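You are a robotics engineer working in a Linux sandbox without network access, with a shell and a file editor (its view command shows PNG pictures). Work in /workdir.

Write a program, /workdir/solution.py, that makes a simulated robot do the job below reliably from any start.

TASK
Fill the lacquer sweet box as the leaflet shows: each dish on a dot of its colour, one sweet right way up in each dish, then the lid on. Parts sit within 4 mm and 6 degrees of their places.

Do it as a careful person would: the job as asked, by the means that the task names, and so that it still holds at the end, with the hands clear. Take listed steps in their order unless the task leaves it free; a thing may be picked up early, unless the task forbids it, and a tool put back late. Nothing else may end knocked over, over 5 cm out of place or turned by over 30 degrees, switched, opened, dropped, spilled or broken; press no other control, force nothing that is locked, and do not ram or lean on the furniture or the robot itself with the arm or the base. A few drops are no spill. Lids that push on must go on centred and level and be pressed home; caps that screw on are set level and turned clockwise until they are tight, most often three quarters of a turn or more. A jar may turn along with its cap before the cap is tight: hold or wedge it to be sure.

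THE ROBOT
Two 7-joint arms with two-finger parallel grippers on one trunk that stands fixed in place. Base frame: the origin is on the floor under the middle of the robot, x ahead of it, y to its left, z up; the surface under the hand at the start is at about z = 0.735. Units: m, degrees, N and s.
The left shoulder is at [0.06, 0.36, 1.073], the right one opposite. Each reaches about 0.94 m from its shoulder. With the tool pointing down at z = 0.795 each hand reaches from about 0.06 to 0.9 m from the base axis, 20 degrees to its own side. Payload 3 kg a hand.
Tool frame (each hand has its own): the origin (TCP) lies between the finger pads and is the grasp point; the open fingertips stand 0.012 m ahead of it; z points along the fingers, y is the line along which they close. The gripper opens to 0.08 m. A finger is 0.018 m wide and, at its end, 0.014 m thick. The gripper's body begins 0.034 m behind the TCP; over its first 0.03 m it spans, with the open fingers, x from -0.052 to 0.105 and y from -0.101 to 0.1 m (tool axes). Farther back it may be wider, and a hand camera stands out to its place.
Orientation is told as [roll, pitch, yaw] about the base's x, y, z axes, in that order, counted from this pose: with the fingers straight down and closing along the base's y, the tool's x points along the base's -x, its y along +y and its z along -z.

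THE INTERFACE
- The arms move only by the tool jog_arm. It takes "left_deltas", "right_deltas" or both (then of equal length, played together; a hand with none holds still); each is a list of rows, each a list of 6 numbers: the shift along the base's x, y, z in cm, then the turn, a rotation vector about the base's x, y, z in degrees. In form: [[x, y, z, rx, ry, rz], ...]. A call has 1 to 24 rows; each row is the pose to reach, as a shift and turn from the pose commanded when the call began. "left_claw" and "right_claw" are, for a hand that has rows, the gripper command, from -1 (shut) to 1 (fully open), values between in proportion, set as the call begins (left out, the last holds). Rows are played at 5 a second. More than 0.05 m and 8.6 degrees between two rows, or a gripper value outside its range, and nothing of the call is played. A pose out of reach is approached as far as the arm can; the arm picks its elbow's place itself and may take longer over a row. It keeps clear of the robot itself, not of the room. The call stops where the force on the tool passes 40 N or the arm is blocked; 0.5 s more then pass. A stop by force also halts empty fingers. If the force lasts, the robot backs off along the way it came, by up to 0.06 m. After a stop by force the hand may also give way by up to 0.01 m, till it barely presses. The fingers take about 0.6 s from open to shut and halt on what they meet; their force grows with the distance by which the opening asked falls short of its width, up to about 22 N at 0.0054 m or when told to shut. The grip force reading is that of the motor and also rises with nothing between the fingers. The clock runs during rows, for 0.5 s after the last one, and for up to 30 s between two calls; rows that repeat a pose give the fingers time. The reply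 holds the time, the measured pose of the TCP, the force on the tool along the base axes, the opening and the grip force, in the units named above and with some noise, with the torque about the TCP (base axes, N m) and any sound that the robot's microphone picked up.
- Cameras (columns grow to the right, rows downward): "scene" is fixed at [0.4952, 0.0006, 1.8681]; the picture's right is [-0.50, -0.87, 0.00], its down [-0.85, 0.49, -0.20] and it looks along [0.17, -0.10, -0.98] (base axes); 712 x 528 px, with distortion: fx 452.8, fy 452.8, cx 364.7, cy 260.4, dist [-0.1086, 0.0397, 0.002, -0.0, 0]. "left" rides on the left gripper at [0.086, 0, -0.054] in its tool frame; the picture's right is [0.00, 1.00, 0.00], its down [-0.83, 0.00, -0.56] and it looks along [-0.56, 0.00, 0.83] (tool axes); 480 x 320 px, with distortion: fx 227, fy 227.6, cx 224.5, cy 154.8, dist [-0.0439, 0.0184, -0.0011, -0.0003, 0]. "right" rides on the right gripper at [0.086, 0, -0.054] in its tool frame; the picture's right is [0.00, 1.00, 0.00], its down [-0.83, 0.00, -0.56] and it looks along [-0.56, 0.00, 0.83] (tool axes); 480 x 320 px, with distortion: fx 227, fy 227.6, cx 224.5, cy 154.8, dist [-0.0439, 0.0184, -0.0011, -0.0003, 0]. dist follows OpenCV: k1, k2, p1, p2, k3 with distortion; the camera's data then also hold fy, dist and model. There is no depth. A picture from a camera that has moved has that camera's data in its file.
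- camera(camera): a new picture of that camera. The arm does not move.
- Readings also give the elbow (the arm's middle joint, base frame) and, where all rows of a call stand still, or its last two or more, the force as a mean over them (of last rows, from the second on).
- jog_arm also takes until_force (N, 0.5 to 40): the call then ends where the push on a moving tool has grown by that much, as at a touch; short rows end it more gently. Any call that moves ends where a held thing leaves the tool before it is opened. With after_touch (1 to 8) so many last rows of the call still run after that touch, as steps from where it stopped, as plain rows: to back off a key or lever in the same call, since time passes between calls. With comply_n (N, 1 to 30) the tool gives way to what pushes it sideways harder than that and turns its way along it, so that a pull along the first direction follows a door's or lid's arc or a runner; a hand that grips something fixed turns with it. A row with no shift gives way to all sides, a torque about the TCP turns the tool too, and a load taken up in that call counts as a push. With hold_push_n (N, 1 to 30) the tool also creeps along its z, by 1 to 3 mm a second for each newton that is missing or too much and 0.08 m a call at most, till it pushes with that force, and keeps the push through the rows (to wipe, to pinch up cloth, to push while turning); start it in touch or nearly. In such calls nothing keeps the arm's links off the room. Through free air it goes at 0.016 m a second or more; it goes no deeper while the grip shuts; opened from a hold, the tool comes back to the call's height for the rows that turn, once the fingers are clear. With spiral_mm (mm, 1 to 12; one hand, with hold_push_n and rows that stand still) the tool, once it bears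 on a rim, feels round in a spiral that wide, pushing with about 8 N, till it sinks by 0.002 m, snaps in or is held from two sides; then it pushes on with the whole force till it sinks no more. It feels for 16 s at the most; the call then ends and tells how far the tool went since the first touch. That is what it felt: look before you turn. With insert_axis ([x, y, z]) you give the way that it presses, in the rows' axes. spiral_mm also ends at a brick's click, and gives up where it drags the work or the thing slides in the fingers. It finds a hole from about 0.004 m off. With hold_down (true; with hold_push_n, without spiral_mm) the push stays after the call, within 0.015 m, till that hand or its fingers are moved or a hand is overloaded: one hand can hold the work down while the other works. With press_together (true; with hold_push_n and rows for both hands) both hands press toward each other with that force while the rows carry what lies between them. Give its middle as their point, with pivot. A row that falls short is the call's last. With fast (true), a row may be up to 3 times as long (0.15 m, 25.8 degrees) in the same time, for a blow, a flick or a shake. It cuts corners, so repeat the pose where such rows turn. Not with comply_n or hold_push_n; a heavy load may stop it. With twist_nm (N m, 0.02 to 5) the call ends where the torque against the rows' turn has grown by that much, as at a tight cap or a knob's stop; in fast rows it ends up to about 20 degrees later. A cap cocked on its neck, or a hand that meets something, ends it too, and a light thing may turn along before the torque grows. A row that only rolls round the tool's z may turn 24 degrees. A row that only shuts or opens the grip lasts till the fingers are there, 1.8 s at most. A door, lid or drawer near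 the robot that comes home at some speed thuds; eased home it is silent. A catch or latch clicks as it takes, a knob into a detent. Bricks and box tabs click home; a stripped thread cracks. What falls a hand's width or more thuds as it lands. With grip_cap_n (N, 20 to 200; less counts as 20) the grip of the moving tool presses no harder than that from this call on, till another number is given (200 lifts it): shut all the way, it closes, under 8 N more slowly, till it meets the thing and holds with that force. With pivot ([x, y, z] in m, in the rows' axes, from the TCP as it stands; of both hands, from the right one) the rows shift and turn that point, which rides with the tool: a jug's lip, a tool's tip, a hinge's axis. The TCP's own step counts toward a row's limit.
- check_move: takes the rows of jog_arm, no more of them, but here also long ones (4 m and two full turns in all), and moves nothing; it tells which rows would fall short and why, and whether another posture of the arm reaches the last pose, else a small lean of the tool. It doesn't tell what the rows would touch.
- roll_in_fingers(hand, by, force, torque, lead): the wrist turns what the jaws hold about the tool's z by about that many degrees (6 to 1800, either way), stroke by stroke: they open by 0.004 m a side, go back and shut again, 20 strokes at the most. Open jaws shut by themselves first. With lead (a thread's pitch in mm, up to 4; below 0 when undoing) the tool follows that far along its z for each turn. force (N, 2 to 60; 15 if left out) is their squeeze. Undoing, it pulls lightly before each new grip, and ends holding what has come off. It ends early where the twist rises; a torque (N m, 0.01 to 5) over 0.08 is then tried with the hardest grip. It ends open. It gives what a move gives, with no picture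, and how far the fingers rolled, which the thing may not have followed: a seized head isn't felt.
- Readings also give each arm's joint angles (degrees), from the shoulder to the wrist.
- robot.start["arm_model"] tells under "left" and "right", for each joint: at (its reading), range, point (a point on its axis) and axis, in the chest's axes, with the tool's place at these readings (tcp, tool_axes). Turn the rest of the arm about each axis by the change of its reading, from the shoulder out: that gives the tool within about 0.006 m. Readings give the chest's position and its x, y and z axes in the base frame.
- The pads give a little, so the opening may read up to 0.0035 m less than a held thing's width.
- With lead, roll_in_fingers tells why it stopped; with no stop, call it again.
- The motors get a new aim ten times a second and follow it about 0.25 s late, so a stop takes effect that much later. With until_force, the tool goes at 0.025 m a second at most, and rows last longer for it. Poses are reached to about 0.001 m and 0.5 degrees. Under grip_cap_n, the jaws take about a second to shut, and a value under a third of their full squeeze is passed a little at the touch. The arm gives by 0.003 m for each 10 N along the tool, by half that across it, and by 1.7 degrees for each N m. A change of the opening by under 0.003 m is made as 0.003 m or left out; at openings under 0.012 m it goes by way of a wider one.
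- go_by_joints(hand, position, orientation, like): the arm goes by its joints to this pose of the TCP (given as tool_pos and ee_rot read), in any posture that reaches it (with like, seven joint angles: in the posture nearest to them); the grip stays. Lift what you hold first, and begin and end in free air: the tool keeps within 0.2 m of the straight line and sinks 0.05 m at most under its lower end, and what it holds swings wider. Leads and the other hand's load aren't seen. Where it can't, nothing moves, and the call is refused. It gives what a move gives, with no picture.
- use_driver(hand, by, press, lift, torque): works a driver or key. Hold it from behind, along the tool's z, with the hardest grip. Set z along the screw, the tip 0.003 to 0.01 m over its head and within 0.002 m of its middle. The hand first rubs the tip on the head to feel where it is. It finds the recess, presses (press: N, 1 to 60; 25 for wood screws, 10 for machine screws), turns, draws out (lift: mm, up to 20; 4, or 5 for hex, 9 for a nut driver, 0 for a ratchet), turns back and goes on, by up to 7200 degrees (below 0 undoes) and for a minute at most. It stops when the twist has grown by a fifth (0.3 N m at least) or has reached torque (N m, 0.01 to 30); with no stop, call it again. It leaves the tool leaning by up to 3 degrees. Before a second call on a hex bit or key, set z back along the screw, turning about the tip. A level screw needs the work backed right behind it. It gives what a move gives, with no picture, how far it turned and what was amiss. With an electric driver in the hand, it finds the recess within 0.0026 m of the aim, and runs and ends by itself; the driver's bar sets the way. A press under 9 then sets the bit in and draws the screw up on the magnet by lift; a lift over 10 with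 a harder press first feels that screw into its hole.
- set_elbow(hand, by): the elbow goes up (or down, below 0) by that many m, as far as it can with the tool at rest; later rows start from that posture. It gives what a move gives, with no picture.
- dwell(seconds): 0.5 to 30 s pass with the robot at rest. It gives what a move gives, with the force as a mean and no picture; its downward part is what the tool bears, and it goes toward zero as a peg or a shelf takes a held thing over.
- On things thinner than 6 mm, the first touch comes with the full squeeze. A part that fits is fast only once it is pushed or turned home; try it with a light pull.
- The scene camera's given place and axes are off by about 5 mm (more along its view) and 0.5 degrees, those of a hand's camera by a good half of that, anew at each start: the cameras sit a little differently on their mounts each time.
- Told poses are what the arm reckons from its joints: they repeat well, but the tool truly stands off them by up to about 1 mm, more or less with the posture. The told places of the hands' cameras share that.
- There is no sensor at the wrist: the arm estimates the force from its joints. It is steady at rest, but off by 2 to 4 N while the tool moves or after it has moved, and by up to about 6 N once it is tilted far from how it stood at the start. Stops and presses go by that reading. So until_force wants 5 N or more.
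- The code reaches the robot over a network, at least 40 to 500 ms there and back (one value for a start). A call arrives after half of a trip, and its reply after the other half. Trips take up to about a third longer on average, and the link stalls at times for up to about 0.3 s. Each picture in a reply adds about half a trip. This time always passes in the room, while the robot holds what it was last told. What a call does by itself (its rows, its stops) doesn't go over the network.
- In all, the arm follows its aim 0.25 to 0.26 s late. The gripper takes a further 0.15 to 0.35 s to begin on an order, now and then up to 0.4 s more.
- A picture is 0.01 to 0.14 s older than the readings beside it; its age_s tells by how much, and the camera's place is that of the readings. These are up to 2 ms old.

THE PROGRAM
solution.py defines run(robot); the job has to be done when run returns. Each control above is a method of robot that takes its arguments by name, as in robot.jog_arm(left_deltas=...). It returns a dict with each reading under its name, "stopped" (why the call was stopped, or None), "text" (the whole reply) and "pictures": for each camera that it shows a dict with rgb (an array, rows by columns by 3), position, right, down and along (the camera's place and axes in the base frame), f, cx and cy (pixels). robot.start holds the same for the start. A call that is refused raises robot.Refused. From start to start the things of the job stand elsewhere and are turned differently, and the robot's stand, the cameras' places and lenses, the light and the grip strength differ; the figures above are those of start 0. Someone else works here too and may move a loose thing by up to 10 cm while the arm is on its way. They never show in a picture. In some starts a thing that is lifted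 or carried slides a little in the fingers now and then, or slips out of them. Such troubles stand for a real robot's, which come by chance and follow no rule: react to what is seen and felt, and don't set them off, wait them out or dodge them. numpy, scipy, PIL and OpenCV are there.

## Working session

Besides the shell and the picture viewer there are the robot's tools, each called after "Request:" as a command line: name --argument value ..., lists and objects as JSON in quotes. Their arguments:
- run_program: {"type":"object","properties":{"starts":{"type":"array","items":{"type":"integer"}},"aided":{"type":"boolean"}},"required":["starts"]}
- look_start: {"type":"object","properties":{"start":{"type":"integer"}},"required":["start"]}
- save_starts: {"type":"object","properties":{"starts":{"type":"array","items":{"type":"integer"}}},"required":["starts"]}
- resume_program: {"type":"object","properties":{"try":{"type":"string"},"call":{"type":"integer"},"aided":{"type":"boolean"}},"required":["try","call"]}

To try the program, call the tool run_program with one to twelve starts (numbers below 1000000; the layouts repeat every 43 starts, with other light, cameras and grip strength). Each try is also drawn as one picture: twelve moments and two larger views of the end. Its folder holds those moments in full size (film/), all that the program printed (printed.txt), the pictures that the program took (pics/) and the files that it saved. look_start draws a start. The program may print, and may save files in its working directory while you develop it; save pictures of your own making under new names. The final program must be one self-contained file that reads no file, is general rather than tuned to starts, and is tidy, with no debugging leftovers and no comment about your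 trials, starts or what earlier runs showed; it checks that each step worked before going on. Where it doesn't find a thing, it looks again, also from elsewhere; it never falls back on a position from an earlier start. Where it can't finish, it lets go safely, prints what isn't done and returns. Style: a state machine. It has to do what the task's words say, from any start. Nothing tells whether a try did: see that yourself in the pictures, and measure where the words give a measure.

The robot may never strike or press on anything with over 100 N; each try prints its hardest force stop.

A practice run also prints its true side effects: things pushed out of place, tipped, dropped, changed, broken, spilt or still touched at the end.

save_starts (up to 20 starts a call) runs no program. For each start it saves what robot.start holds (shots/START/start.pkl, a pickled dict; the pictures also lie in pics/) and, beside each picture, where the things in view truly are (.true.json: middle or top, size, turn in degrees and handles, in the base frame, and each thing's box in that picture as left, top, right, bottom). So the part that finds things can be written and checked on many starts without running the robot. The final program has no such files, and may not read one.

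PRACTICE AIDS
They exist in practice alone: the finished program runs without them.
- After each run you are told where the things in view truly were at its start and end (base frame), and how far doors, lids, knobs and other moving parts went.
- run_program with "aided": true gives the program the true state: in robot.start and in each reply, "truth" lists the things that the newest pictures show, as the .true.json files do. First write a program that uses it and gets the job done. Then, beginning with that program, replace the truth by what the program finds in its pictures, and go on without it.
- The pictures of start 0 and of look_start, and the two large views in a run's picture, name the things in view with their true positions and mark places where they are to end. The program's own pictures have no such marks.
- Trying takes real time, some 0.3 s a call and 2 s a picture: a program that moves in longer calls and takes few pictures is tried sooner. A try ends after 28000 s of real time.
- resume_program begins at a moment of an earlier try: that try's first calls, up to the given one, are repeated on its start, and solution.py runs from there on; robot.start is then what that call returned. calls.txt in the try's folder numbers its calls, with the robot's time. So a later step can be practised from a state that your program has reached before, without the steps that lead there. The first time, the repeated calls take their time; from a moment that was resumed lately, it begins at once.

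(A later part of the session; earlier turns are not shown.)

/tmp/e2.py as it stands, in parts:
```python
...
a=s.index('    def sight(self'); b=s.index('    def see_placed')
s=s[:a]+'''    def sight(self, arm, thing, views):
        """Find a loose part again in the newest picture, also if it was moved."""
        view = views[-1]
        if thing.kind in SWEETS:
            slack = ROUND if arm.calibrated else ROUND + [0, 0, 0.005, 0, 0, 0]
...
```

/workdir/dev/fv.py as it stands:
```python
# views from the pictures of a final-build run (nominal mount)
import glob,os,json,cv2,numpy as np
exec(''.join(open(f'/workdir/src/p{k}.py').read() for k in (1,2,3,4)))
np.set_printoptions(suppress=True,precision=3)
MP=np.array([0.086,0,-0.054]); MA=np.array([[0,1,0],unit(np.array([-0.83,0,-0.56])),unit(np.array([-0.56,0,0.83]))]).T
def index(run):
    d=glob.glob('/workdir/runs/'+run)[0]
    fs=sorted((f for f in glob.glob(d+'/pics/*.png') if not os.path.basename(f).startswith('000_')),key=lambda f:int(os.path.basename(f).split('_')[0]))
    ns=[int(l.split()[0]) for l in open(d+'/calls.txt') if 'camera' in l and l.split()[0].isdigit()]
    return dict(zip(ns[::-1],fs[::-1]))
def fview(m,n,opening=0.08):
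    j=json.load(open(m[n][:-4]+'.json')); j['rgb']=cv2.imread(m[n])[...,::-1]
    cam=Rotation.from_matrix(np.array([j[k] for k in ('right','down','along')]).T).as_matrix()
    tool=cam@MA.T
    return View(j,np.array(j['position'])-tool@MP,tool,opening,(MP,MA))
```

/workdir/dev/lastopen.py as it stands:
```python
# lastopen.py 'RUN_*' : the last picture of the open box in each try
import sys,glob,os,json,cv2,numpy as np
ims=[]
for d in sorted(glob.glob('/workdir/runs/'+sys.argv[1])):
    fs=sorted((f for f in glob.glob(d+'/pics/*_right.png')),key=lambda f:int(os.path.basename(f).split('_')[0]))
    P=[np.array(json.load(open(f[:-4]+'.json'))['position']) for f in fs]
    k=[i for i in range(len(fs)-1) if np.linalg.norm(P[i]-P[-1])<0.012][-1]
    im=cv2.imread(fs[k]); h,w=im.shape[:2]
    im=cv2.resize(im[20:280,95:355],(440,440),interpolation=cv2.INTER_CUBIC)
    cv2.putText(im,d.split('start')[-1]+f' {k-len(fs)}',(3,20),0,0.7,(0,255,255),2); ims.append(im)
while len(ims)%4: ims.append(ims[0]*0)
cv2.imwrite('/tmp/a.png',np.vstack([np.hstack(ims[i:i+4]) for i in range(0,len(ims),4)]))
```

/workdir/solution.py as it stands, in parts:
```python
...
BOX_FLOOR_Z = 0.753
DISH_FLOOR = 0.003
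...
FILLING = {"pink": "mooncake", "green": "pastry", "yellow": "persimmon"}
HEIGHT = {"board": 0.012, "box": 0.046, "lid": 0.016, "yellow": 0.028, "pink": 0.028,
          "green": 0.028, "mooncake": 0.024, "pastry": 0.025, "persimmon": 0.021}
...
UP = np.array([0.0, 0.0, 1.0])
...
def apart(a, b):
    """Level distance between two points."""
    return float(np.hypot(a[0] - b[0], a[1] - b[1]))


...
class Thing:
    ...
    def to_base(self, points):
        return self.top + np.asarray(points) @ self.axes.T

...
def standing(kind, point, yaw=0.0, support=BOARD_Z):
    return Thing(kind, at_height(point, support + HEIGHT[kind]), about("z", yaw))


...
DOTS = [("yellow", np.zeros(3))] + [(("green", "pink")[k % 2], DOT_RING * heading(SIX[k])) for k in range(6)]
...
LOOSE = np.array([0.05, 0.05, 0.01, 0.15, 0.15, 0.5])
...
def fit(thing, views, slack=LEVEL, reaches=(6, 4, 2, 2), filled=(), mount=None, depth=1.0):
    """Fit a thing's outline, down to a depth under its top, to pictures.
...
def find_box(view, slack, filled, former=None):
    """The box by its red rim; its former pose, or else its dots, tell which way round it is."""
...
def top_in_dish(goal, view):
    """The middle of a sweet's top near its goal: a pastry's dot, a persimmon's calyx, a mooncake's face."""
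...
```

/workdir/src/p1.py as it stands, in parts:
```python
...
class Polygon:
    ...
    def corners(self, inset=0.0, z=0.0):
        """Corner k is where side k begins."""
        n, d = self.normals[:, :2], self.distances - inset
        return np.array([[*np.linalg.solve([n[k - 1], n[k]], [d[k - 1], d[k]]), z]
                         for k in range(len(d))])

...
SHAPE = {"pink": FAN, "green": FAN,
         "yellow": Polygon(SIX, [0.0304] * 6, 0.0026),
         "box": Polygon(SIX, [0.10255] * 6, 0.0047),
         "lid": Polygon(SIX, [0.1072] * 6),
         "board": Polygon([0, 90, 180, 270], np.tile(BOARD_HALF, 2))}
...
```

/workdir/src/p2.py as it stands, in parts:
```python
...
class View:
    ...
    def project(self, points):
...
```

View /tmp/a.png

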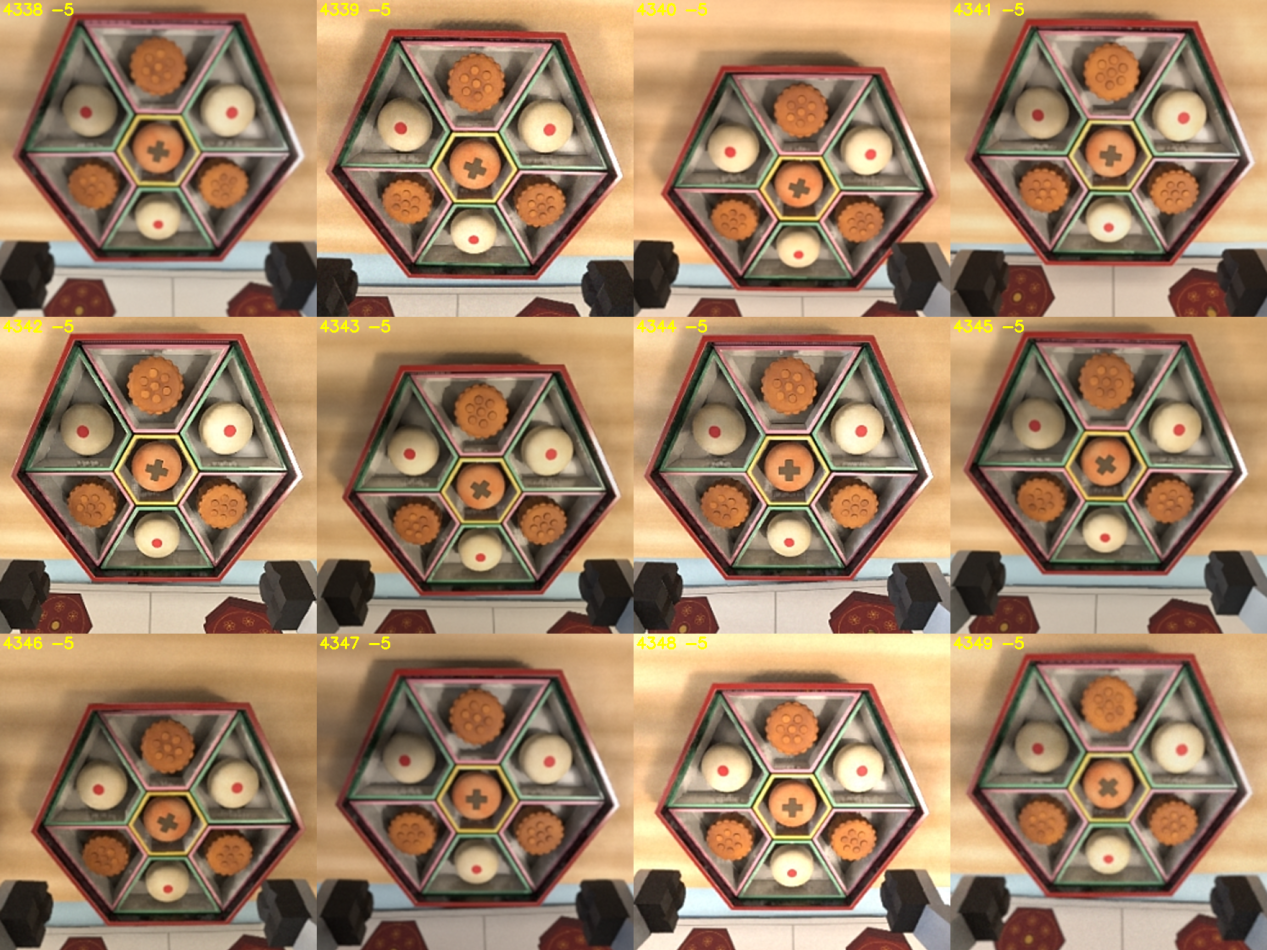

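Request:
run_program --starts '[8607,8608,8609,8610,8611,8612,8613,8614,8620,8632,8635,8636]'

```text
start 8607: the program ran to its end; ended at 700 s after 425 calls; force stops 0; side effects: none; picture: runs/048_start8607/film.png
truly, at the start (base frame, m): pink fan dish middle [0.756, 0.192, 0.761], turned -90.0 degrees; mooncake middle [0.536, -0.327, 0.759], turned -172.0 degrees; green fan dish middle [0.756, 0.05, 0.761], turned -90.0 degrees; white pastry middle [0.455, -0.304, 0.754], turned -82.0 degrees; pink fan dish middle [0.651, 0.05, 0.761], turned -90.0 degrees; mooncake middle [0.495, -0.616, 0.759], turned 116.0 degrees; green fan dish middle [0.651, 0.192, 0.761], turned -90.0 degrees; white pastry middle [0.522, -0.447, 0.759], turned -90.0 degrees; pink fan dish middle [0.546, 0.192, 0.761], turned -90.0 degrees; mooncake middle [0.462, -0.384, 0.756], turned 121.0 degrees; green fan dish middle [0.546, 0.05, 0.761], turned -90.0 degrees; white pastry middle [0.522, -0.52, 0.759], turned -90.0 degrees; yellow six-sided dish middle [0.518, -0.075, 0.761], turned -90.0 degrees; dried persimmon middle [0.482, -0.148, 0.757], turned -10.0 degrees; lacquer lid middle [0.692, -0.485, 0.768], turned -90.0 degrees; sweet box board middle [0.64, -0.18, 0.741], turned -90.0 degrees
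truly, at the end (base frame, m): pink fan dish middle [0.73, -0.236, 0.767], turned 30.0 degrees; green fan dish middle [0.763, -0.179, 0.767], turned 90.0 degrees; green fan dish middle [0.665, -0.236, 0.767], turned -30.0 degrees; green fan dish middle [0.666, -0.125, 0.767], turned -150.0 degrees; lacquer lid middle [0.698, -0.18, 0.803], turned -90.0 degrees; six-dot tile middle [0.458, 0.51, 0.74], turned -1.0 degrees; five-dot tile middle [0.489, 0.51, 0.74], turned 0.0 degrees; one-bamboo tile middle [0.52, 0.51, 0.74], turned 0.0 degrees; four-dot tile middle [0.55, 0.51, 0.74], turned -1.0 degrees; four-bamboo tile middle [0.58, 0.51, 0.74], turned -1.0 degrees; three-dot tile middle [0.611, 0.51, 0.74], turned 1.0 degrees; nine-bamboo tile middle [0.642, 0.51, 0.74], turned 0.0 degrees; one-dot tile middle [0.672, 0.51, 0.74], turned 1.0 degrees; two-bamboo tile middle [0.59, 0.681, 0.732], turned 7.0 degrees; four-dot tile middle [0.629, 0.662, 0.732], turned 7.0 degrees; six-dot tile middle [0.703, 0.51, 0.74], turned 1.0 degrees
setback: the green part is not where it was
setback: the pastry part is not in the fingers

start 8608: the program ran to its end; ended at 756 s after 408 calls; force stops 0; side effects: none; picture: runs/048_start8608/film.png
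truly, at the start (base frame, m): pink fan dish middle [0.823, 0.152, 0.761], turned -88.0 degrees; mooncake middle [0.592, -0.436, 0.759], turned -13.0 degrees; green fan dish middle [0.806, 0.0, 0.761], turned -90.0 degrees; white pastry middle [0.588, -0.209, 0.759], turned -104.0 degrees; pink fan dish middle [0.7, -0.018, 0.761], turned 72.0 degrees; mooncake middle [0.512, -0.693, 0.754], turned -21.0 degrees; green fan dish middle [0.701, 0.142, 0.761], turned -90.0 degrees; white pastry middle [0.527, -0.507, 0.759], turned -81.0 degrees; pink fan dish middle [0.597, 0.157, 0.761], turned -105.0 degrees; mooncake middle [0.525, -0.44, 0.759], turned 157.0 degrees; green fan dish middle [0.596, 0.0, 0.761], turned -90.0 degrees; white pastry middle [0.522, -0.592, 0.759], turned -24.0 degrees; yellow six-sided dish middle [0.568, -0.125, 0.761], turned -90.0 degrees; dried persimmon middle [0.507, -0.039, 0.752], turned -52.0 degrees; lacquer lid middle [0.742, -0.535, 0.768], turned -90.0 degrees; sweet box board middle [0.69, -0.23, 0.741], turned -90.0 degrees
truly, at the end (base frame, m): pink fan dish middle [0.78, -0.176, 0.767], turned 150.0 degrees; green fan dish middle [0.813, -0.231, 0.767], turned 90.0 degrees; green fan dish middle [0.716, -0.288, 0.767], turned -30.0 degrees; green fan dish middle [0.716, -0.177, 0.767], turned -150.0 degrees; dried persimmon middle [0.748, -0.232, 0.767], turned -92.0 degrees; lacquer lid middle [0.749, -0.233, 0.803], turned -90.0 degrees; four-bamboo tile middle [0.63, 0.46, 0.74], turned -1.0 degrees; three-dot tile middle [0.661, 0.46, 0.74], turned 1.0 degrees; two-bamboo tile middle [0.64, 0.632, 0.732], turned 7.0 degrees; nine-bamboo tile middle [0.692, 0.46, 0.74], turned 0.0 degrees; four-dot tile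 middle [0.679, 0.612, 0.732], turned 7.0 degrees; one-dot tile middle [0.722, 0.46, 0.74], turned 1.0 degrees; six-dot tile middle [0.753, 0.46, 0.74], turned 1.0 degrees; east seat drawer middle [0.6, 0.473, 0.595], slid to -0.0 (shut 0.0, open 0.115)
truly, parts that move: east seat drawer slides from 0 (shut) to 115 (open) mm: -0 at the start, -0 to -0 on the way, -0 at the end
setback: the pastry part is not in the fingers
setback: the persimmon part lies otherwise than thought

start 8609: the program ran to its end; ended at 609 s after 375 calls; force stops 0; side effects: none; picture: runs/048_start8609/film.png
truly, at the start (base frame, m): pink fan dish middle [0.806, 0.142, 0.761], turned -90.0 degrees; mooncake middle [0.507, -0.314, 0.754], turned -158.0 degrees; green fan dish middle [0.806, 0.0, 0.761], turned -90.0 degrees; white pastry middle [0.597, -0.217, 0.759], turned 101.0 degrees; pink fan dish middle [0.701, 0.0, 0.761], turned -90.0 degrees; mooncake middle [0.575, -0.688, 0.756], turned 4.0 degrees; green fan dish middle [0.701, 0.142, 0.761], turned -90.0 degrees; white pastry middle [0.572, -0.497, 0.759], turned -90.0 degrees; pink fan dish middle [0.585, 0.157, 0.761], turned -59.0 degrees; mooncake middle [0.566, -0.422, 0.759], turned -30.0 degrees; green fan dish middle [0.596, 0.0, 0.761], turned -90.0 degrees; white pastry middle [0.548, -0.616, 0.759], turned 161.0 degrees; yellow six-sided dish middle [0.568, -0.125, 0.761], turned -90.0 degrees; dried persimmon middle [0.577, -0.312, 0.757], turned 172.0 degrees; lacquer lid middle [0.742, -0.535, 0.768], turned -90.0 degrees; sweet box board middle [0.69, -0.23, 0.741], turned -90.0 degrees
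truly, at the end (base frame, m): pink fan dish middle [0.781, -0.286, 0.767], turned 30.0 degrees; green fan dish middle [0.813, -0.23, 0.767], turned 90.0 degrees; green fan dish middle [0.716, -0.286, 0.767], turned -30.0 degrees; lacquer lid middle [0.749, -0.231, 0.803], turned -90.0 degrees; six-dot tile middle [0.508, 0.46, 0.74], turned -1.0 degrees; five-dot tile middle [0.539, 0.46, 0.74], turned 0.0 degrees; one-bamboo tile middle [0.57, 0.46, 0.74], turned 0.0 degrees; four-dot tile middle [0.6, 0.46, 0.74], turned -1.0 degrees; four-bamboo tile middle [0.63, 0.46, 0.74], turned -1.0 degrees; east seat drawer middle [0.6, 0.473, 0.595], slid to -0.0 (shut 0.0, open 0.115)
truly, parts that move: east seat drawer slides from 0 (shut) to 115 (open) mm: -0 at the start, -0 to -0 on the way, -0 at the end

start 8610: the program ran to its end; ended at 804 s after 458 calls; force stops 0; side effects: none; picture: runs/048_start8610/film.png
truly, at the start (base frame, m): pink fan dish middle [0.856, 0.242, 0.761], turned -90.0 degrees; mooncake middle [0.553, -0.21, 0.754], turned -135.0 degrees; green fan dish middle [0.856, 0.1, 0.761], turned -90.0 degrees; white pastry middle [0.622, -0.105, 0.759], turned -90.0 degrees; pink fan dish middle [0.751, 0.1, 0.761], turned -90.0 degrees; mooncake middle [0.559, -0.566, 0.755], turned 70.0 degrees; green fan dish middle [0.751, 0.242, 0.761], turned -90.0 degrees; white pastry middle [0.573, -0.354, 0.759], turned -10.0 degrees; pink fan dish middle [0.646, 0.242, 0.761], turned -90.0 degrees; mooncake middle [0.644, -0.182, 0.759], turned 165.0 degrees; green fan dish middle [0.646, 0.1, 0.761], turned -90.0 degrees; white pastry middle [0.556, -0.478, 0.754], turned 141.0 degrees; yellow six-sided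 dish middle [0.643, -0.019, 0.761], turned -1.0 degrees; dried persimmon middle [0.559, -0.001, 0.752], turned -176.0 degrees; lacquer lid middle [0.792, -0.435, 0.768], turned -90.0 degrees; sweet box board middle [0.74, -0.13, 0.741], turned -90.0 degrees
truly, at the end (base frame, m): green fan dish middle [0.862, -0.13, 0.767], turned 90.0 degrees; dried persimmon middle [0.798, -0.131, 0.767], turned 153.0 degrees; lacquer lid middle [0.798, -0.131, 0.803], turned -90.0 degrees; eight-dot tile middle [0.467, 0.56, 0.74], turned 0.0 degrees; nine-dot tile middle [0.498, 0.56, 0.74], turned 0.0 degrees; seven-dot tile middle [0.528, 0.56, 0.74], turned 0.0 degrees; six-dot tile middle [0.558, 0.56, 0.74], turned -1.0 degrees; nine-dot tile middle [0.36, 0.667, 0.74], turned -90.0 degrees; five-dot tile middle [0.589, 0.56, 0.74], turned 0.0 degrees; one-bamboo tile middle [0.62, 0.56, 0.74], turned 0.0 degrees; four-dot tile middle [0.65, 0.56, 0.74], turned -1.0 degrees; four-bamboo tile middle [0.68, 0.56, 0.74], turned -1.0 degrees; three-dot tile middle [0.711, 0.56, 0.74], turned 1.0 degrees; nine-bamboo tile middle [0.742, 0.56, 0.74], turned 0.0 degrees; one-dot tile middle [0.772, 0.56, 0.74], turned 1.0 degrees
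setback: the persimmon part lies otherwise than thought

start 8611: the program ran to its end; ended at 662 s after 383 calls; force stops 0; side effects: none; picture: runs/048_start8611/film.png
truly, at the start (base frame, m): pink fan dish middle [0.806, 0.242, 0.761], turned -90.0 degrees; mooncake middle [0.505, -0.313, 0.754], turned 73.0 degrees; green fan dish middle [0.806, 0.1, 0.761], turned -90.0 degrees; white pastry middle [0.572, -0.105, 0.759], turned -90.0 degrees; pink fan dish middle [0.701, 0.1, 0.761], turned -90.0 degrees; mooncake middle [0.578, -0.493, 0.759], turned 148.0 degrees; green fan dish middle [0.701, 0.242, 0.761], turned -90.0 degrees; white pastry middle [0.572, -0.397, 0.759], turned -90.0 degrees; pink fan dish middle [0.577, 0.276, 0.761], turned -167.0 degrees; mooncake middle [0.531, -0.182, 0.759], turned -41.0 degrees; green fan dish middle [0.596, 0.1, 0.761], turned -90.0 degrees; white pastry middle [0.528, -0.619, 0.747], turned 72.0 degrees; yellow six-sided dish middle [0.568, -0.025, 0.761], turned -90.0 degrees; dried persimmon middle [0.572, -0.251, 0.757], turned -90.0 degrees; lacquer lid middle [0.742, -0.435, 0.768], turned -90.0 degrees; sweet box board middle [0.69, -0.13, 0.741], turned -90.0 degrees
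truly, at the end (base frame, m): green fan dish middle [0.813, -0.131, 0.767], turned 91.0 degrees; lacquer lid middle [0.748, -0.13, 0.803], turned -90.0 degrees; eight-dot tile middle [0.417, 0.56, 0.74], turned 0.0 degrees; nine-dot tile middle [0.448, 0.56, 0.74], turned 0.0 degrees; seven-dot tile middle [0.478, 0.56, 0.74], turned 0.0 degrees; six-dot tile middle [0.508, 0.56, 0.74], turned -1.0 degrees; five-dot tile middle [0.539, 0.56, 0.74], turned 0.0 degrees; one-bamboo tile middle [0.57, 0.56, 0.74], turned 0.0 degrees; nine-dot tile middle [0.31, 0.667, 0.74], turned -90.0 degrees; four-dot tile middle [0.6, 0.56, 0.74], turned -1.0 degrees; four-bamboo tile middle [0.63, 0.56, 0.74], turned -1.0 degrees; three-dot tile middle [0.661, 0.56, 0.74], turned 1.0 degrees; nine-bamboo tile middle [0.692, 0.56, 0.74], turned 0.0 degrees; one-dot tile middle [0.722, 0.56, 0.74], turned 1.0 degrees; two-bamboo tile middle [0.64, 0.731, 0.732], turned 7.0 degrees; six-dot tile middle [0.753, 0.56, 0.74], turned 1.0 degrees
setback: the yellow part lies otherwise than thought

start 8612: the program ran to its end; ended at 788 s after 450 calls; force stops 0; side effects: none; picture: runs/048_start8612/film.png
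truly, at the start (base frame, m): pink fan dish middle [0.856, 0.242, 0.761], turned -90.0 degrees; mooncake middle [0.6, -0.299, 0.759], turned -1.0 degrees; green fan dish middle [0.856, 0.1, 0.761], turned -90.0 degrees; white pastry middle [0.559, 0.148, 0.755], turned 112.0 degrees; pink fan dish middle [0.751, 0.1, 0.761], turned -90.0 degrees; mooncake middle [0.58, -0.593, 0.754], turned 35.0 degrees; green fan dish middle [0.751, 0.242, 0.761], turned -90.0 degrees; white pastry middle [0.552, -0.392, 0.753], turned 94.0 degrees; pink fan dish middle [0.629, 0.278, 0.761], turned 157.0 degrees; mooncake middle [0.631, -0.141, 0.759], turned 145.0 degrees; green fan dish middle [0.646, 0.1, 0.761], turned -90.0 degrees; white pastry middle [0.622, -0.47, 0.759], turned -90.0 degrees; yellow six-sided dish middle [0.618, -0.025, 0.761], turned -90.0 degrees; dried persimmon middle [0.553, -0.186, 0.751], turned 178.0 degrees; lacquer lid middle [0.792, -0.435, 0.768], turned -90.0 degrees; sweet box board middle [0.74, -0.13, 0.741], turned -90.0 degrees
truly, at the end (base frame, m): green fan dish middle [0.864, -0.13, 0.767], turned 90.0 degrees; lacquer lid middle [0.799, -0.131, 0.803], turned -90.0 degrees
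setback: the pastry part lies otherwise than thought

start 8613: the program ran to its end; ended at 651 s after 390 calls; force stops 0; side effects: none; picture: runs/048_start8613/film.png
truly, at the start (base frame, m): pink fan dish middle [0.756, 0.242, 0.761], turned -90.0 degrees; mooncake middle [0.456, -0.367, 0.754], turned -113.0 degrees; green fan dish middle [0.756, 0.1, 0.761], turned -90.0 degrees; white pastry middle [0.515, -0.114, 0.759], turned 87.0 degrees; pink fan dish middle [0.651, 0.1, 0.761], turned -90.0 degrees; mooncake middle [0.457, -0.589, 0.754], turned 173.0 degrees; green fan dish middle [0.651, 0.242, 0.761], turned -90.0 degrees; white pastry middle [0.522, -0.397, 0.759], turned -90.0 degrees; pink fan dish middle [0.546, 0.242, 0.761], turned -90.0 degrees; mooncake middle [0.497, -0.187, 0.759], turned 121.0 degrees; green fan dish middle [0.546, 0.1, 0.761], turned -90.0 degrees; white pastry middle [0.493, -0.478, 0.759], turned 140.0 degrees; yellow six-sided dish middle [0.518, -0.025, 0.761], turned -90.0 degrees; dried persimmon middle [0.487, -0.261, 0.757], turned -164.0 degrees; lacquer lid middle [0.692, -0.435, 0.768], turned -90.0 degrees; sweet box board middle [0.64, -0.13, 0.741], turned -90.0 degrees
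truly, at the end (base frame, m): green fan dish middle [0.763, -0.131, 0.767], turned 90.0 degrees; lacquer lid middle [0.699, -0.131, 0.803], turned -90.0 degrees; six-dot tile middle [0.458, 0.56, 0.74], turned -1.0 degrees; five-dot tile middle [0.489, 0.56, 0.74], turned 0.0 degrees; one-bamboo tile middle [0.52, 0.56, 0.74], turned 0.0 degrees; four-dot tile middle [0.55, 0.56, 0.74], turned -1.0 degrees; four-bamboo tile middle [0.58, 0.56, 0.74], turned -1.0 degrees; three-dot tile middle [0.611, 0.56, 0.74], turned 1.0 degrees; nine-bamboo tile middle [0.642, 0.56, 0.74], turned 0.0 degrees; one-dot tile middle [0.672, 0.56, 0.74], turned 1.0 degrees; six-dot tile middle [0.703, 0.56, 0.74], turned 1.0 degrees; two-bamboo tile middle [0.59, 0.731, 0.732], turned 7.0 degrees; four-dot tile middle [0.629, 0.712, 0.732], turned 7.0 degrees; six-dot tile middle [0.733, 0.56, 0.74], turned 1.0 degrees

start 8614: the program ran to its end; ended at 740 s after 423 calls; force stops 0; side effects: none; picture: runs/048_start8614/film.png
truly, at the start (base frame, m): pink fan dish middle [0.856, 0.142, 0.761], turned -90.0 degrees; mooncake middle [0.622, -0.424, 0.759], turned -90.0 degrees; green fan dish middle [0.87, -0.015, 0.761], turned -106.0 degrees; white pastry middle [0.622, -0.205, 0.759], turned -90.0 degrees; pink fan dish middle [0.753, -0.035, 0.761], turned -91.0 degrees; mooncake middle [0.552, -0.685, 0.753], turned -177.0 degrees; green fan dish middle [0.751, 0.142, 0.761], turned -90.0 degrees; white pastry middle [0.622, -0.497, 0.759], turned -90.0 degrees; pink fan dish middle [0.609, 0.149, 0.761], turned 163.0 degrees; mooncake middle [0.589, -0.284, 0.759], turned -153.0 degrees; green fan dish middle [0.646, 0.0, 0.761], turned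 -90.0 degrees; white pastry middle [0.56, -0.572, 0.755], turned -53.0 degrees; yellow six-sided dish middle [0.618, -0.125, 0.761], turned -90.0 degrees; dried persimmon middle [0.555, -0.409, 0.751], turned 98.0 degrees; lacquer lid middle [0.792, -0.535, 0.768], turned -90.0 degrees; sweet box board middle [0.74, -0.23, 0.741], turned -90.0 degrees
truly, at the end (base frame, m): pink fan dish middle [0.832, -0.175, 0.767], turned 150.0 degrees; green fan dish middle [0.863, -0.232, 0.767], turned 89.0 degrees; white pastry middle [0.764, -0.29, 0.769], turned -91.0 degrees; pink fan dish middle [0.733, -0.23, 0.767], turned -90.0 degrees; pink fan dish middle [0.831, -0.288, 0.767], turned 30.0 degrees; green fan dish middle [0.766, -0.175, 0.767], turned -151.0 degrees; yellow six-sided dish middle [0.798, -0.232, 0.767], turned -90.0 degrees; lacquer lid middle [0.798, -0.231, 0.803], turned -91.0 degrees
setback: the green part lies otherwise than thought
setback: the pastry part lies otherwise than thought

start 8620: the program ran to its end; ended at 933 s after 515 calls; force stops 0; side effects: none; picture: runs/048_start8620/film.png
truly, at the start (base frame, m): pink fan dish middle [0.856, 0.142, 0.761], turned -90.0 degrees; mooncake middle [0.639, -0.468, 0.759], turned -70.0 degrees; green fan dish middle [0.87, -0.015, 0.761], turned -85.0 degrees; white pastry middle [0.622, -0.205, 0.759], turned -90.0 degrees; pink fan dish middle [0.753, -0.01, 0.761], turned 72.0 degrees; mooncake middle [0.668, -0.711, 0.747], turned -177.0 degrees; green fan dish middle [0.751, 0.142, 0.761], turned -90.0 degrees; white pastry middle [0.558, -0.476, 0.754], turned 85.0 degrees; pink fan dish middle [0.652, 0.174, 0.761], turned 92.0 degrees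; mooncake middle [0.635, -0.295, 0.759], turned 60.0 degrees; green fan dish middle [0.646, 0.0, 0.761], turned -90.0 degrees; white pastry middle [0.557, -0.57, 0.754], turned 82.0 degrees; yellow six-sided dish middle [0.618, -0.125, 0.761], turned -90.0 degrees; dried persimmon middle [0.624, -0.364, 0.757], turned 13.0 degrees; lacquer lid middle [0.792, -0.535, 0.768], turned -90.0 degrees; sweet box board middle [0.74, -0.23, 0.741], turned -90.0 degrees
truly, at the end (base frame, m): pink fan dish middle [0.831, -0.173, 0.767], turned 150.0 degrees; mooncake middle [0.731, -0.232, 0.769], turned -70.0 degrees; green fan dish middle [0.864, -0.229, 0.767], turned 90.0 degrees; white pastry middle [0.768, -0.289, 0.769], turned -90.0 degrees; pink fan dish middle [0.833, -0.285, 0.767], turned 31.0 degrees; white pastry middle [0.765, -0.172, 0.769], turned 114.0 degrees; mooncake middle [0.832, -0.171, 0.769], turned 60.0 degrees; green fan dish middle [0.767, -0.175, 0.767], turned -149.0 degrees; yellow six-sided dish middle [0.799, -0.23, 0.767], turned -89.0 degrees; dried persimmon middle [0.8, -0.23, 0.767], turned 13.0 degrees; lacquer lid middle [0.8, -0.23, 0.803], turned -89.0 degrees
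setback: the pastry part lies otherwise than thought
setback: the pastry part is not in the fingers
setback: the pastry part is not in the fingers
setback: the pastry part is not in the fingers

start 8632: the program ran to its end; ended at 714 s after 436 calls; force stops 0; side effects: none; picture: runs/048_start8632/film.png
truly, at the start (base frame, m): pink fan dish middle [0.806, 0.192, 0.761], turned -90.0 degrees; mooncake middle [0.522, -0.381, 0.759], turned -176.0 degrees; green fan dish middle [0.806, 0.05, 0.761], turned -90.0 degrees; white pastry middle [0.503, -0.2, 0.753], turned 7.0 degrees; pink fan dish middle [0.701, 0.05, 0.761], turned -90.0 degrees; mooncake middle [0.58, -0.687, 0.747], turned -61.0 degrees; green fan dish middle [0.701, 0.192, 0.761], turned -90.0 degrees; white pastry middle [0.503, -0.465, 0.753], turned -155.0 degrees; pink fan dish middle [0.601, 0.237, 0.761], turned 98.0 degrees; mooncake middle [0.529, -0.283, 0.759], turned 41.0 degrees; green fan dish middle [0.574, 0.078, 0.761], turned 154.0 degrees; white pastry middle [0.591, -0.589, 0.759], turned -75.0 degrees; yellow six-sided dish middle [0.597, -0.08, 0.761], turned -82.0 degrees; dried persimmon middle [0.503, -0.119, 0.751], turned -105.0 degrees; lacquer lid middle [0.742, -0.485, 0.768], turned -90.0 degrees; sweet box board middle [0.69, -0.18, 0.741], turned -90.0 degrees
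truly, at the end (base frame, m): green fan dish middle [0.813, -0.18, 0.767], turned 91.0 degrees; lacquer lid middle [0.749, -0.182, 0.803], turned -89.0 degrees; eight-dot tile middle [0.417, 0.51, 0.74], turned 0.0 degrees; nine-dot tile middle [0.448, 0.51, 0.74], turned 0.0 degrees; seven-dot tile middle [0.478, 0.51, 0.74], turned 0.0 degrees; six-dot tile middle [0.508, 0.51, 0.74], turned -1.0 degrees; five-dot tile middle [0.539, 0.51, 0.74], turned 0.0 degrees; one-bamboo tile middle [0.57, 0.51, 0.74], turned 0.0 degrees; four-dot tile middle [0.6, 0.51, 0.74], turned -1.0 degrees; four-bamboo tile middle [0.63, 0.51, 0.74], turned -1.0 degrees; three-dot tile middle [0.661, 0.51, 0.74], turned 1.0 degrees; nine-bamboo tile middle [0.692, 0.51, 0.74], turned 0.0 degrees; two-bamboo tile middle [0.64, 0.681, 0.732], turned 7.0 degrees; one-dot tile middle [0.722, 0.51, 0.74], turned 1.0 degrees; four-dot tile middle [0.679, 0.662, 0.732], turned 7.0 degrees; six-dot tile middle [0.753, 0.51, 0.74], turned 1.0 degrees
setback: the pastry part is not in the fingers

start 8635: the program ran to its end; ended at 1003 s after 499 calls; force stops 0; side effects: none; picture: runs/048_start8635/film.png
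truly, at the start (base frame, m): pink fan dish middle [0.756, 0.242, 0.761], turned -90.0 degrees; mooncake middle [0.508, -0.407, 0.759], turned 163.0 degrees; green fan dish middle [0.756, 0.1, 0.761], turned -90.0 degrees; white pastry middle [0.457, 0.2, 0.754], turned 30.0 degrees; pink fan dish middle [0.651, 0.1, 0.761], turned -90.0 degrees; mooncake middle [0.459, -0.536, 0.755], turned -157.0 degrees; green fan dish middle [0.651, 0.242, 0.761], turned -90.0 degrees; white pastry middle [0.454, -0.323, 0.753], turned 14.0 degrees; pink fan dish middle [0.546, 0.242, 0.761], turned -90.0 degrees; mooncake middle [0.454, -0.258, 0.754], turned 173.0 degrees; green fan dish middle [0.546, 0.1, 0.761], turned -90.0 degrees; white pastry middle [0.537, -0.633, 0.747], turned -73.0 degrees; yellow six-sided dish middle [0.539, -0.037, 0.761], turned -179.0 degrees; dried persimmon middle [0.522, -0.251, 0.757], turned -90.0 degrees; lacquer lid middle [0.692, -0.435, 0.768], turned -90.0 degrees; sweet box board middle [0.64, -0.13, 0.741], turned -90.0 degrees
truly, at the end (base frame, m): green fan dish middle [0.763, -0.13, 0.767], turned 90.0 degrees; lacquer lid middle [0.698, -0.13, 0.803], turned -90.0 degrees; nine-dot tile middle [0.398, 0.56, 0.74], turned 0.0 degrees; seven-dot tile middle [0.428, 0.56, 0.74], turned 0.0 degrees; eight-dot tile middle [0.367, 0.56, 0.74], turned 0.0 degrees; nine-dot tile middle [0.26, 0.667, 0.74], turned -90.0 degrees; east seat drawer middle [0.55, 0.573, 0.595], slid to -0.0 (shut 0.0, open 0.115)
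truly, parts that move: east seat drawer slides from 0 (shut) to 115 (open) mm: -0 at the start, -0 to -0 on the way, -0 at the end
setback: the pastry part is not in the fingers
setback: the pastry part is not in the fingers

start 8636: the program ran to its end; ended at 943 s after 548 calls; force stops 0; side effects: none; picture: runs/048_start8636/film.png
truly, at the start (base frame, m): pink fan dish middle [0.856, 0.242, 0.761], turned -90.0 degrees; mooncake middle [0.622, -0.324, 0.759], turned -90.0 degrees; green fan dish middle [0.856, 0.1, 0.761], turned -90.0 degrees; white pastry middle [0.618, -0.163, 0.759], turned -158.0 degrees; pink fan dish middle [0.751, 0.1, 0.761], turned -90.0 degrees; mooncake middle [0.645, -0.546, 0.759], turned 170.0 degrees; green fan dish middle [0.734, 0.271, 0.761], turned 70.0 degrees; white pastry middle [0.622, -0.397, 0.759], turned -90.0 degrees; pink fan dish middle [0.63, 0.241, 0.761], turned 101.0 degrees; mooncake middle [0.56, -0.247, 0.755], turned -90.0 degrees; green fan dish middle [0.646, 0.1, 0.761], turned -90.0 degrees; white pastry middle [0.551, -0.44, 0.753], turned 104.0 degrees; yellow six-sided dish middle [0.618, -0.025, 0.761], turned -90.0 degrees; dried persimmon middle [0.652, -0.254, 0.757], turned 86.0 degrees; lacquer lid middle [0.792, -0.435, 0.768], turned -90.0 degrees; sweet box board middle [0.74, -0.13, 0.741], turned -90.0 degrees
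truly, at the end (base frame, m): green fan dish middle [0.866, -0.135, 0.767], turned 89.0 degrees; lacquer lid middle [0.801, -0.134, 0.803], turned -91.0 degrees; eight-dot tile middle [0.467, 0.56, 0.74], turned 0.0 degrees; nine-dot tile middle [0.36, 0.667, 0.74], turned -90.0 degrees
setback: the sweet and the box don't show together
setback: a fallen pastry had to be picked up
setback: the persimmon part is not in the fingers
```

```bash
cd /workdir; cmp solution.py runs/048_start8636/solution.py && cmp solution.py runs/047_start4338/solution.py && echo "final build unchanged"; python dev/lastopen.py '048_*'; python -c "
import cv2; im=cv2.imread('/tmp/a.png'); cv2.imwrite('/tmp/a.png',cv2.resize(im,None,fx=0.66,fy=0.66,interpolation=cv2.INTER_AREA))"
cat runs/04[78]_*/printed.txt | grep -E "^setback|^not " | sed -E 's/^setback: //' | sort | uniq -c | sort -rn
cat > /tmp/t9.py <<'EOF'
import sys; sys.path.insert(0,'/workdir/dev')
from fv import *
out=[]
for d in sorted(glob.glob('/workdir/runs/04[78]_*')):
    m=index(os.path.basename(d)); v=fview(m,sorted(m)[-5])
    best=None
    for yaw in (0,60):
        b=find_box(v,LOOSE,range(7),standing('box',[0,0,0],yaw))
        if b:
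            b=fit(b[0],[v],LOOSE,filled=range(7))
            if best is None or b.evidence>best.evidence: best=b
    offs=[]
    for k,(c,p) in enumerate(DOTS):
        kind=FILLING[c]; top=best.to_base(p+UP*(BOX_FLOOR_Z+DISH_FLOOR+HEIGHT[kind]-0.793))
        g=Thing(kind,top); offs.append(1000*apart(top_in_dish(g,v),top))
    out.append(f"{d.split('start')[1]}:{max(offs):.1f}")
print(' '.join(out))
EOF
python /tmp/t9.py
```

```text
final build unchanged
     10 the pastry part is not in the fingers
      4 the pastry part lies otherwise than thought
      4 the mooncake part lies otherwise than thought
      3 the sweet and the box don't show together
      3 a fallen pastry had to be picked up
      2 the persimmon part lies otherwise than thought
      1 the yellow part lies otherwise than thought
      1 the yellow part is not where it was
      1 the pink part lies otherwise than thought
      1 the persimmon part left the fingers
      1 the persimmon part is not in the fingers
      1 the pastry part is not where it was
      1 the mooncake part is not where it was
      1 the green part lies otherwise than thought
      1 the green part is not where it was
4338:2.5 4339:12.0 4340:1.4 4341:1.1 4342:2.1 4343:1.5 4344:2.1 4345:2.1 4346:1.4 4347:2.1 4348:1.6 4349:1.6 8607:1.1 8608:2.2 8609:2.2 8610:1.8 8611:1.8 8612:1.4 8613:1.4 8614:1.8 8620:1.5 8632:2.2 8635:2.1 8636:2.0
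```

View /tmp/a.png

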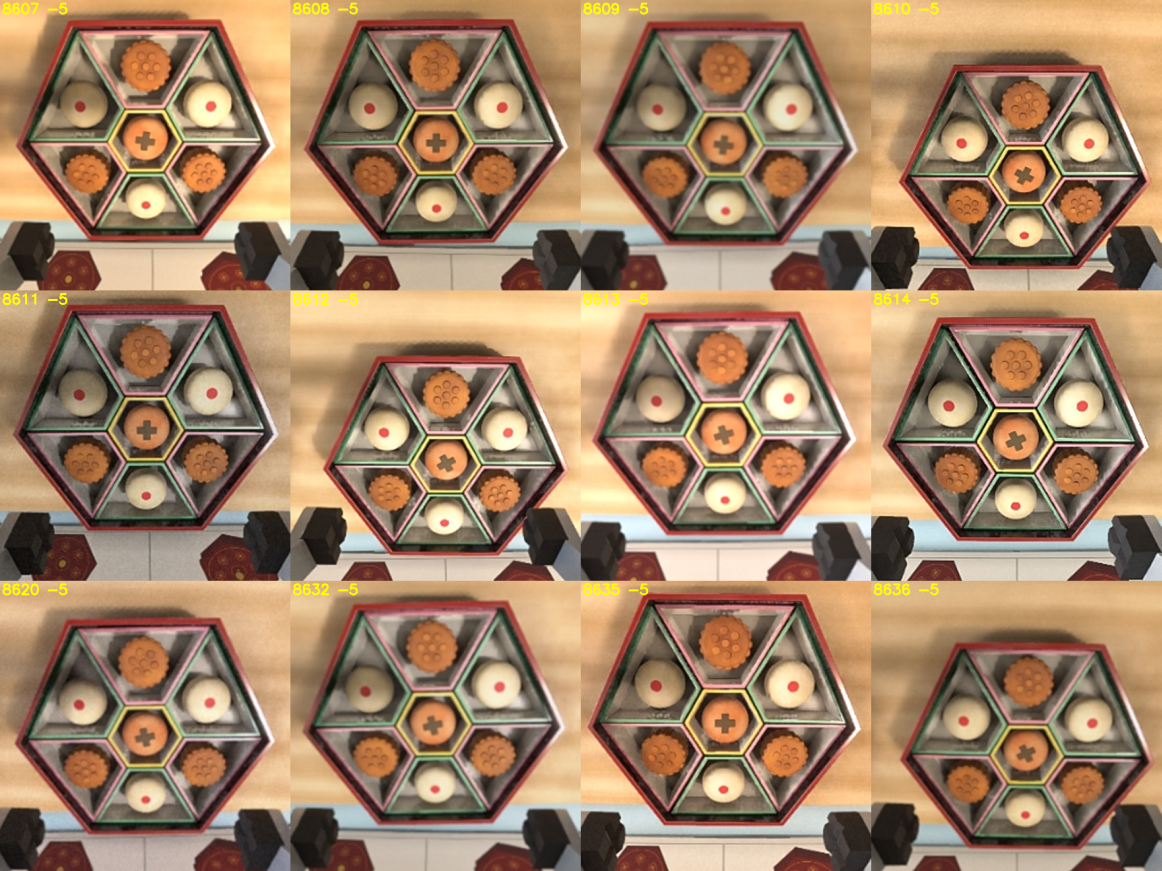

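```bash
cd /workdir; cat > /tmp/t10.py <<'EOF'
import sys; sys.path.insert(0,'/workdir/dev')
from fv import *
m=index('047_start4339'); n=sorted(m)[-5]; v=fview(m,n)
im=cv2.resize(cv2.imread(m[n]),None,fx=2.5,fy=2.5,interpolation=cv2.INTER_CUBIC)
fs=[fit(standing('box',[0.798+dx,-0.231+dy,0],yaw),[v],LOOSE,r,filled=range(7)) for yaw in (0,60) for dx in (-.004,0,.004) for dy in (-.004,0,.004) for r in ((6,4,2,2),)]
old=max((fit(b[0],[v],LOOSE,filled=range(7)) for b in (find_box(v,LOOSE,range(7),standing('box',[0,0,0],y)) for y in (0,60)) if b),key=lambda b:b.evidence)
for b,col in ((old,(255,0,255)),(max(fs,key=lambda b:b.evidence),(255,255,0))):
    offs=[]
    for k,(c,p) in enumerate(DOTS):
        kind=FILLING[c]; top=b.to_base(p+UP*(BOX_FLOOR_Z+DISH_FLOOR+HEIGHT[kind]-0.793))
        offs.append(round(1000*apart(top_in_dish(Thing(kind,top),v),top),1))
        cv2.drawMarker(im,tuple(int(2.5*(u+0.5)) for u in v.project(top)),col,0,14,1)
    cv2.polylines(im,[(2.5*(v.project(b.to_base(SHAPE['box'].corners()))+0.5)).astype(np.int32)],True,col,1)
    print(b.top,round(b.yaw,1),round(b.tilt,1),round(b.match,2),offs)
cv2.imwrite('/tmp/a.png',im[40:680,230:900])
EOF
python /tmp/t10.py
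```

```text
[ 0.8   -0.242  0.79 ] -0.4 4.2 0.42 [8.6, 8.1, 10.0, 12.0, 10.4, 4.0, 5.5]
[ 0.797 -0.234  0.802] -0.7 0.6 0.89 [1.6, 0.5, 0.7, 0.0, 0.5, 1.0, 1.6]
```

View /tmp/a.png

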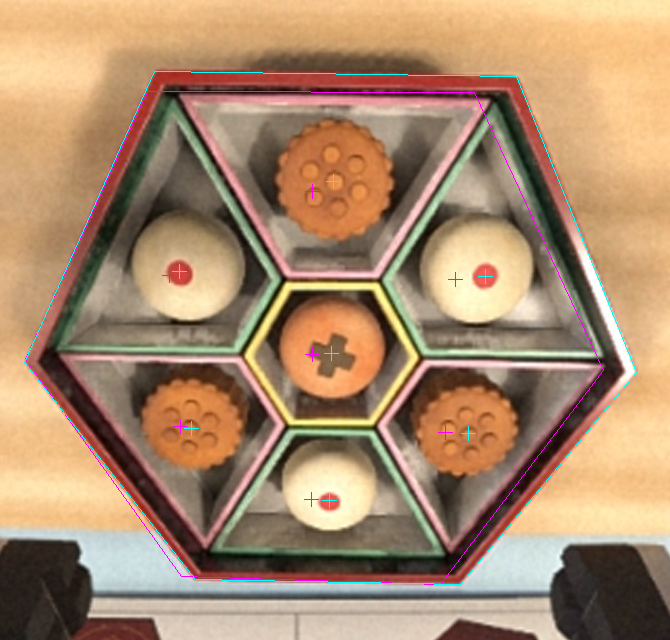

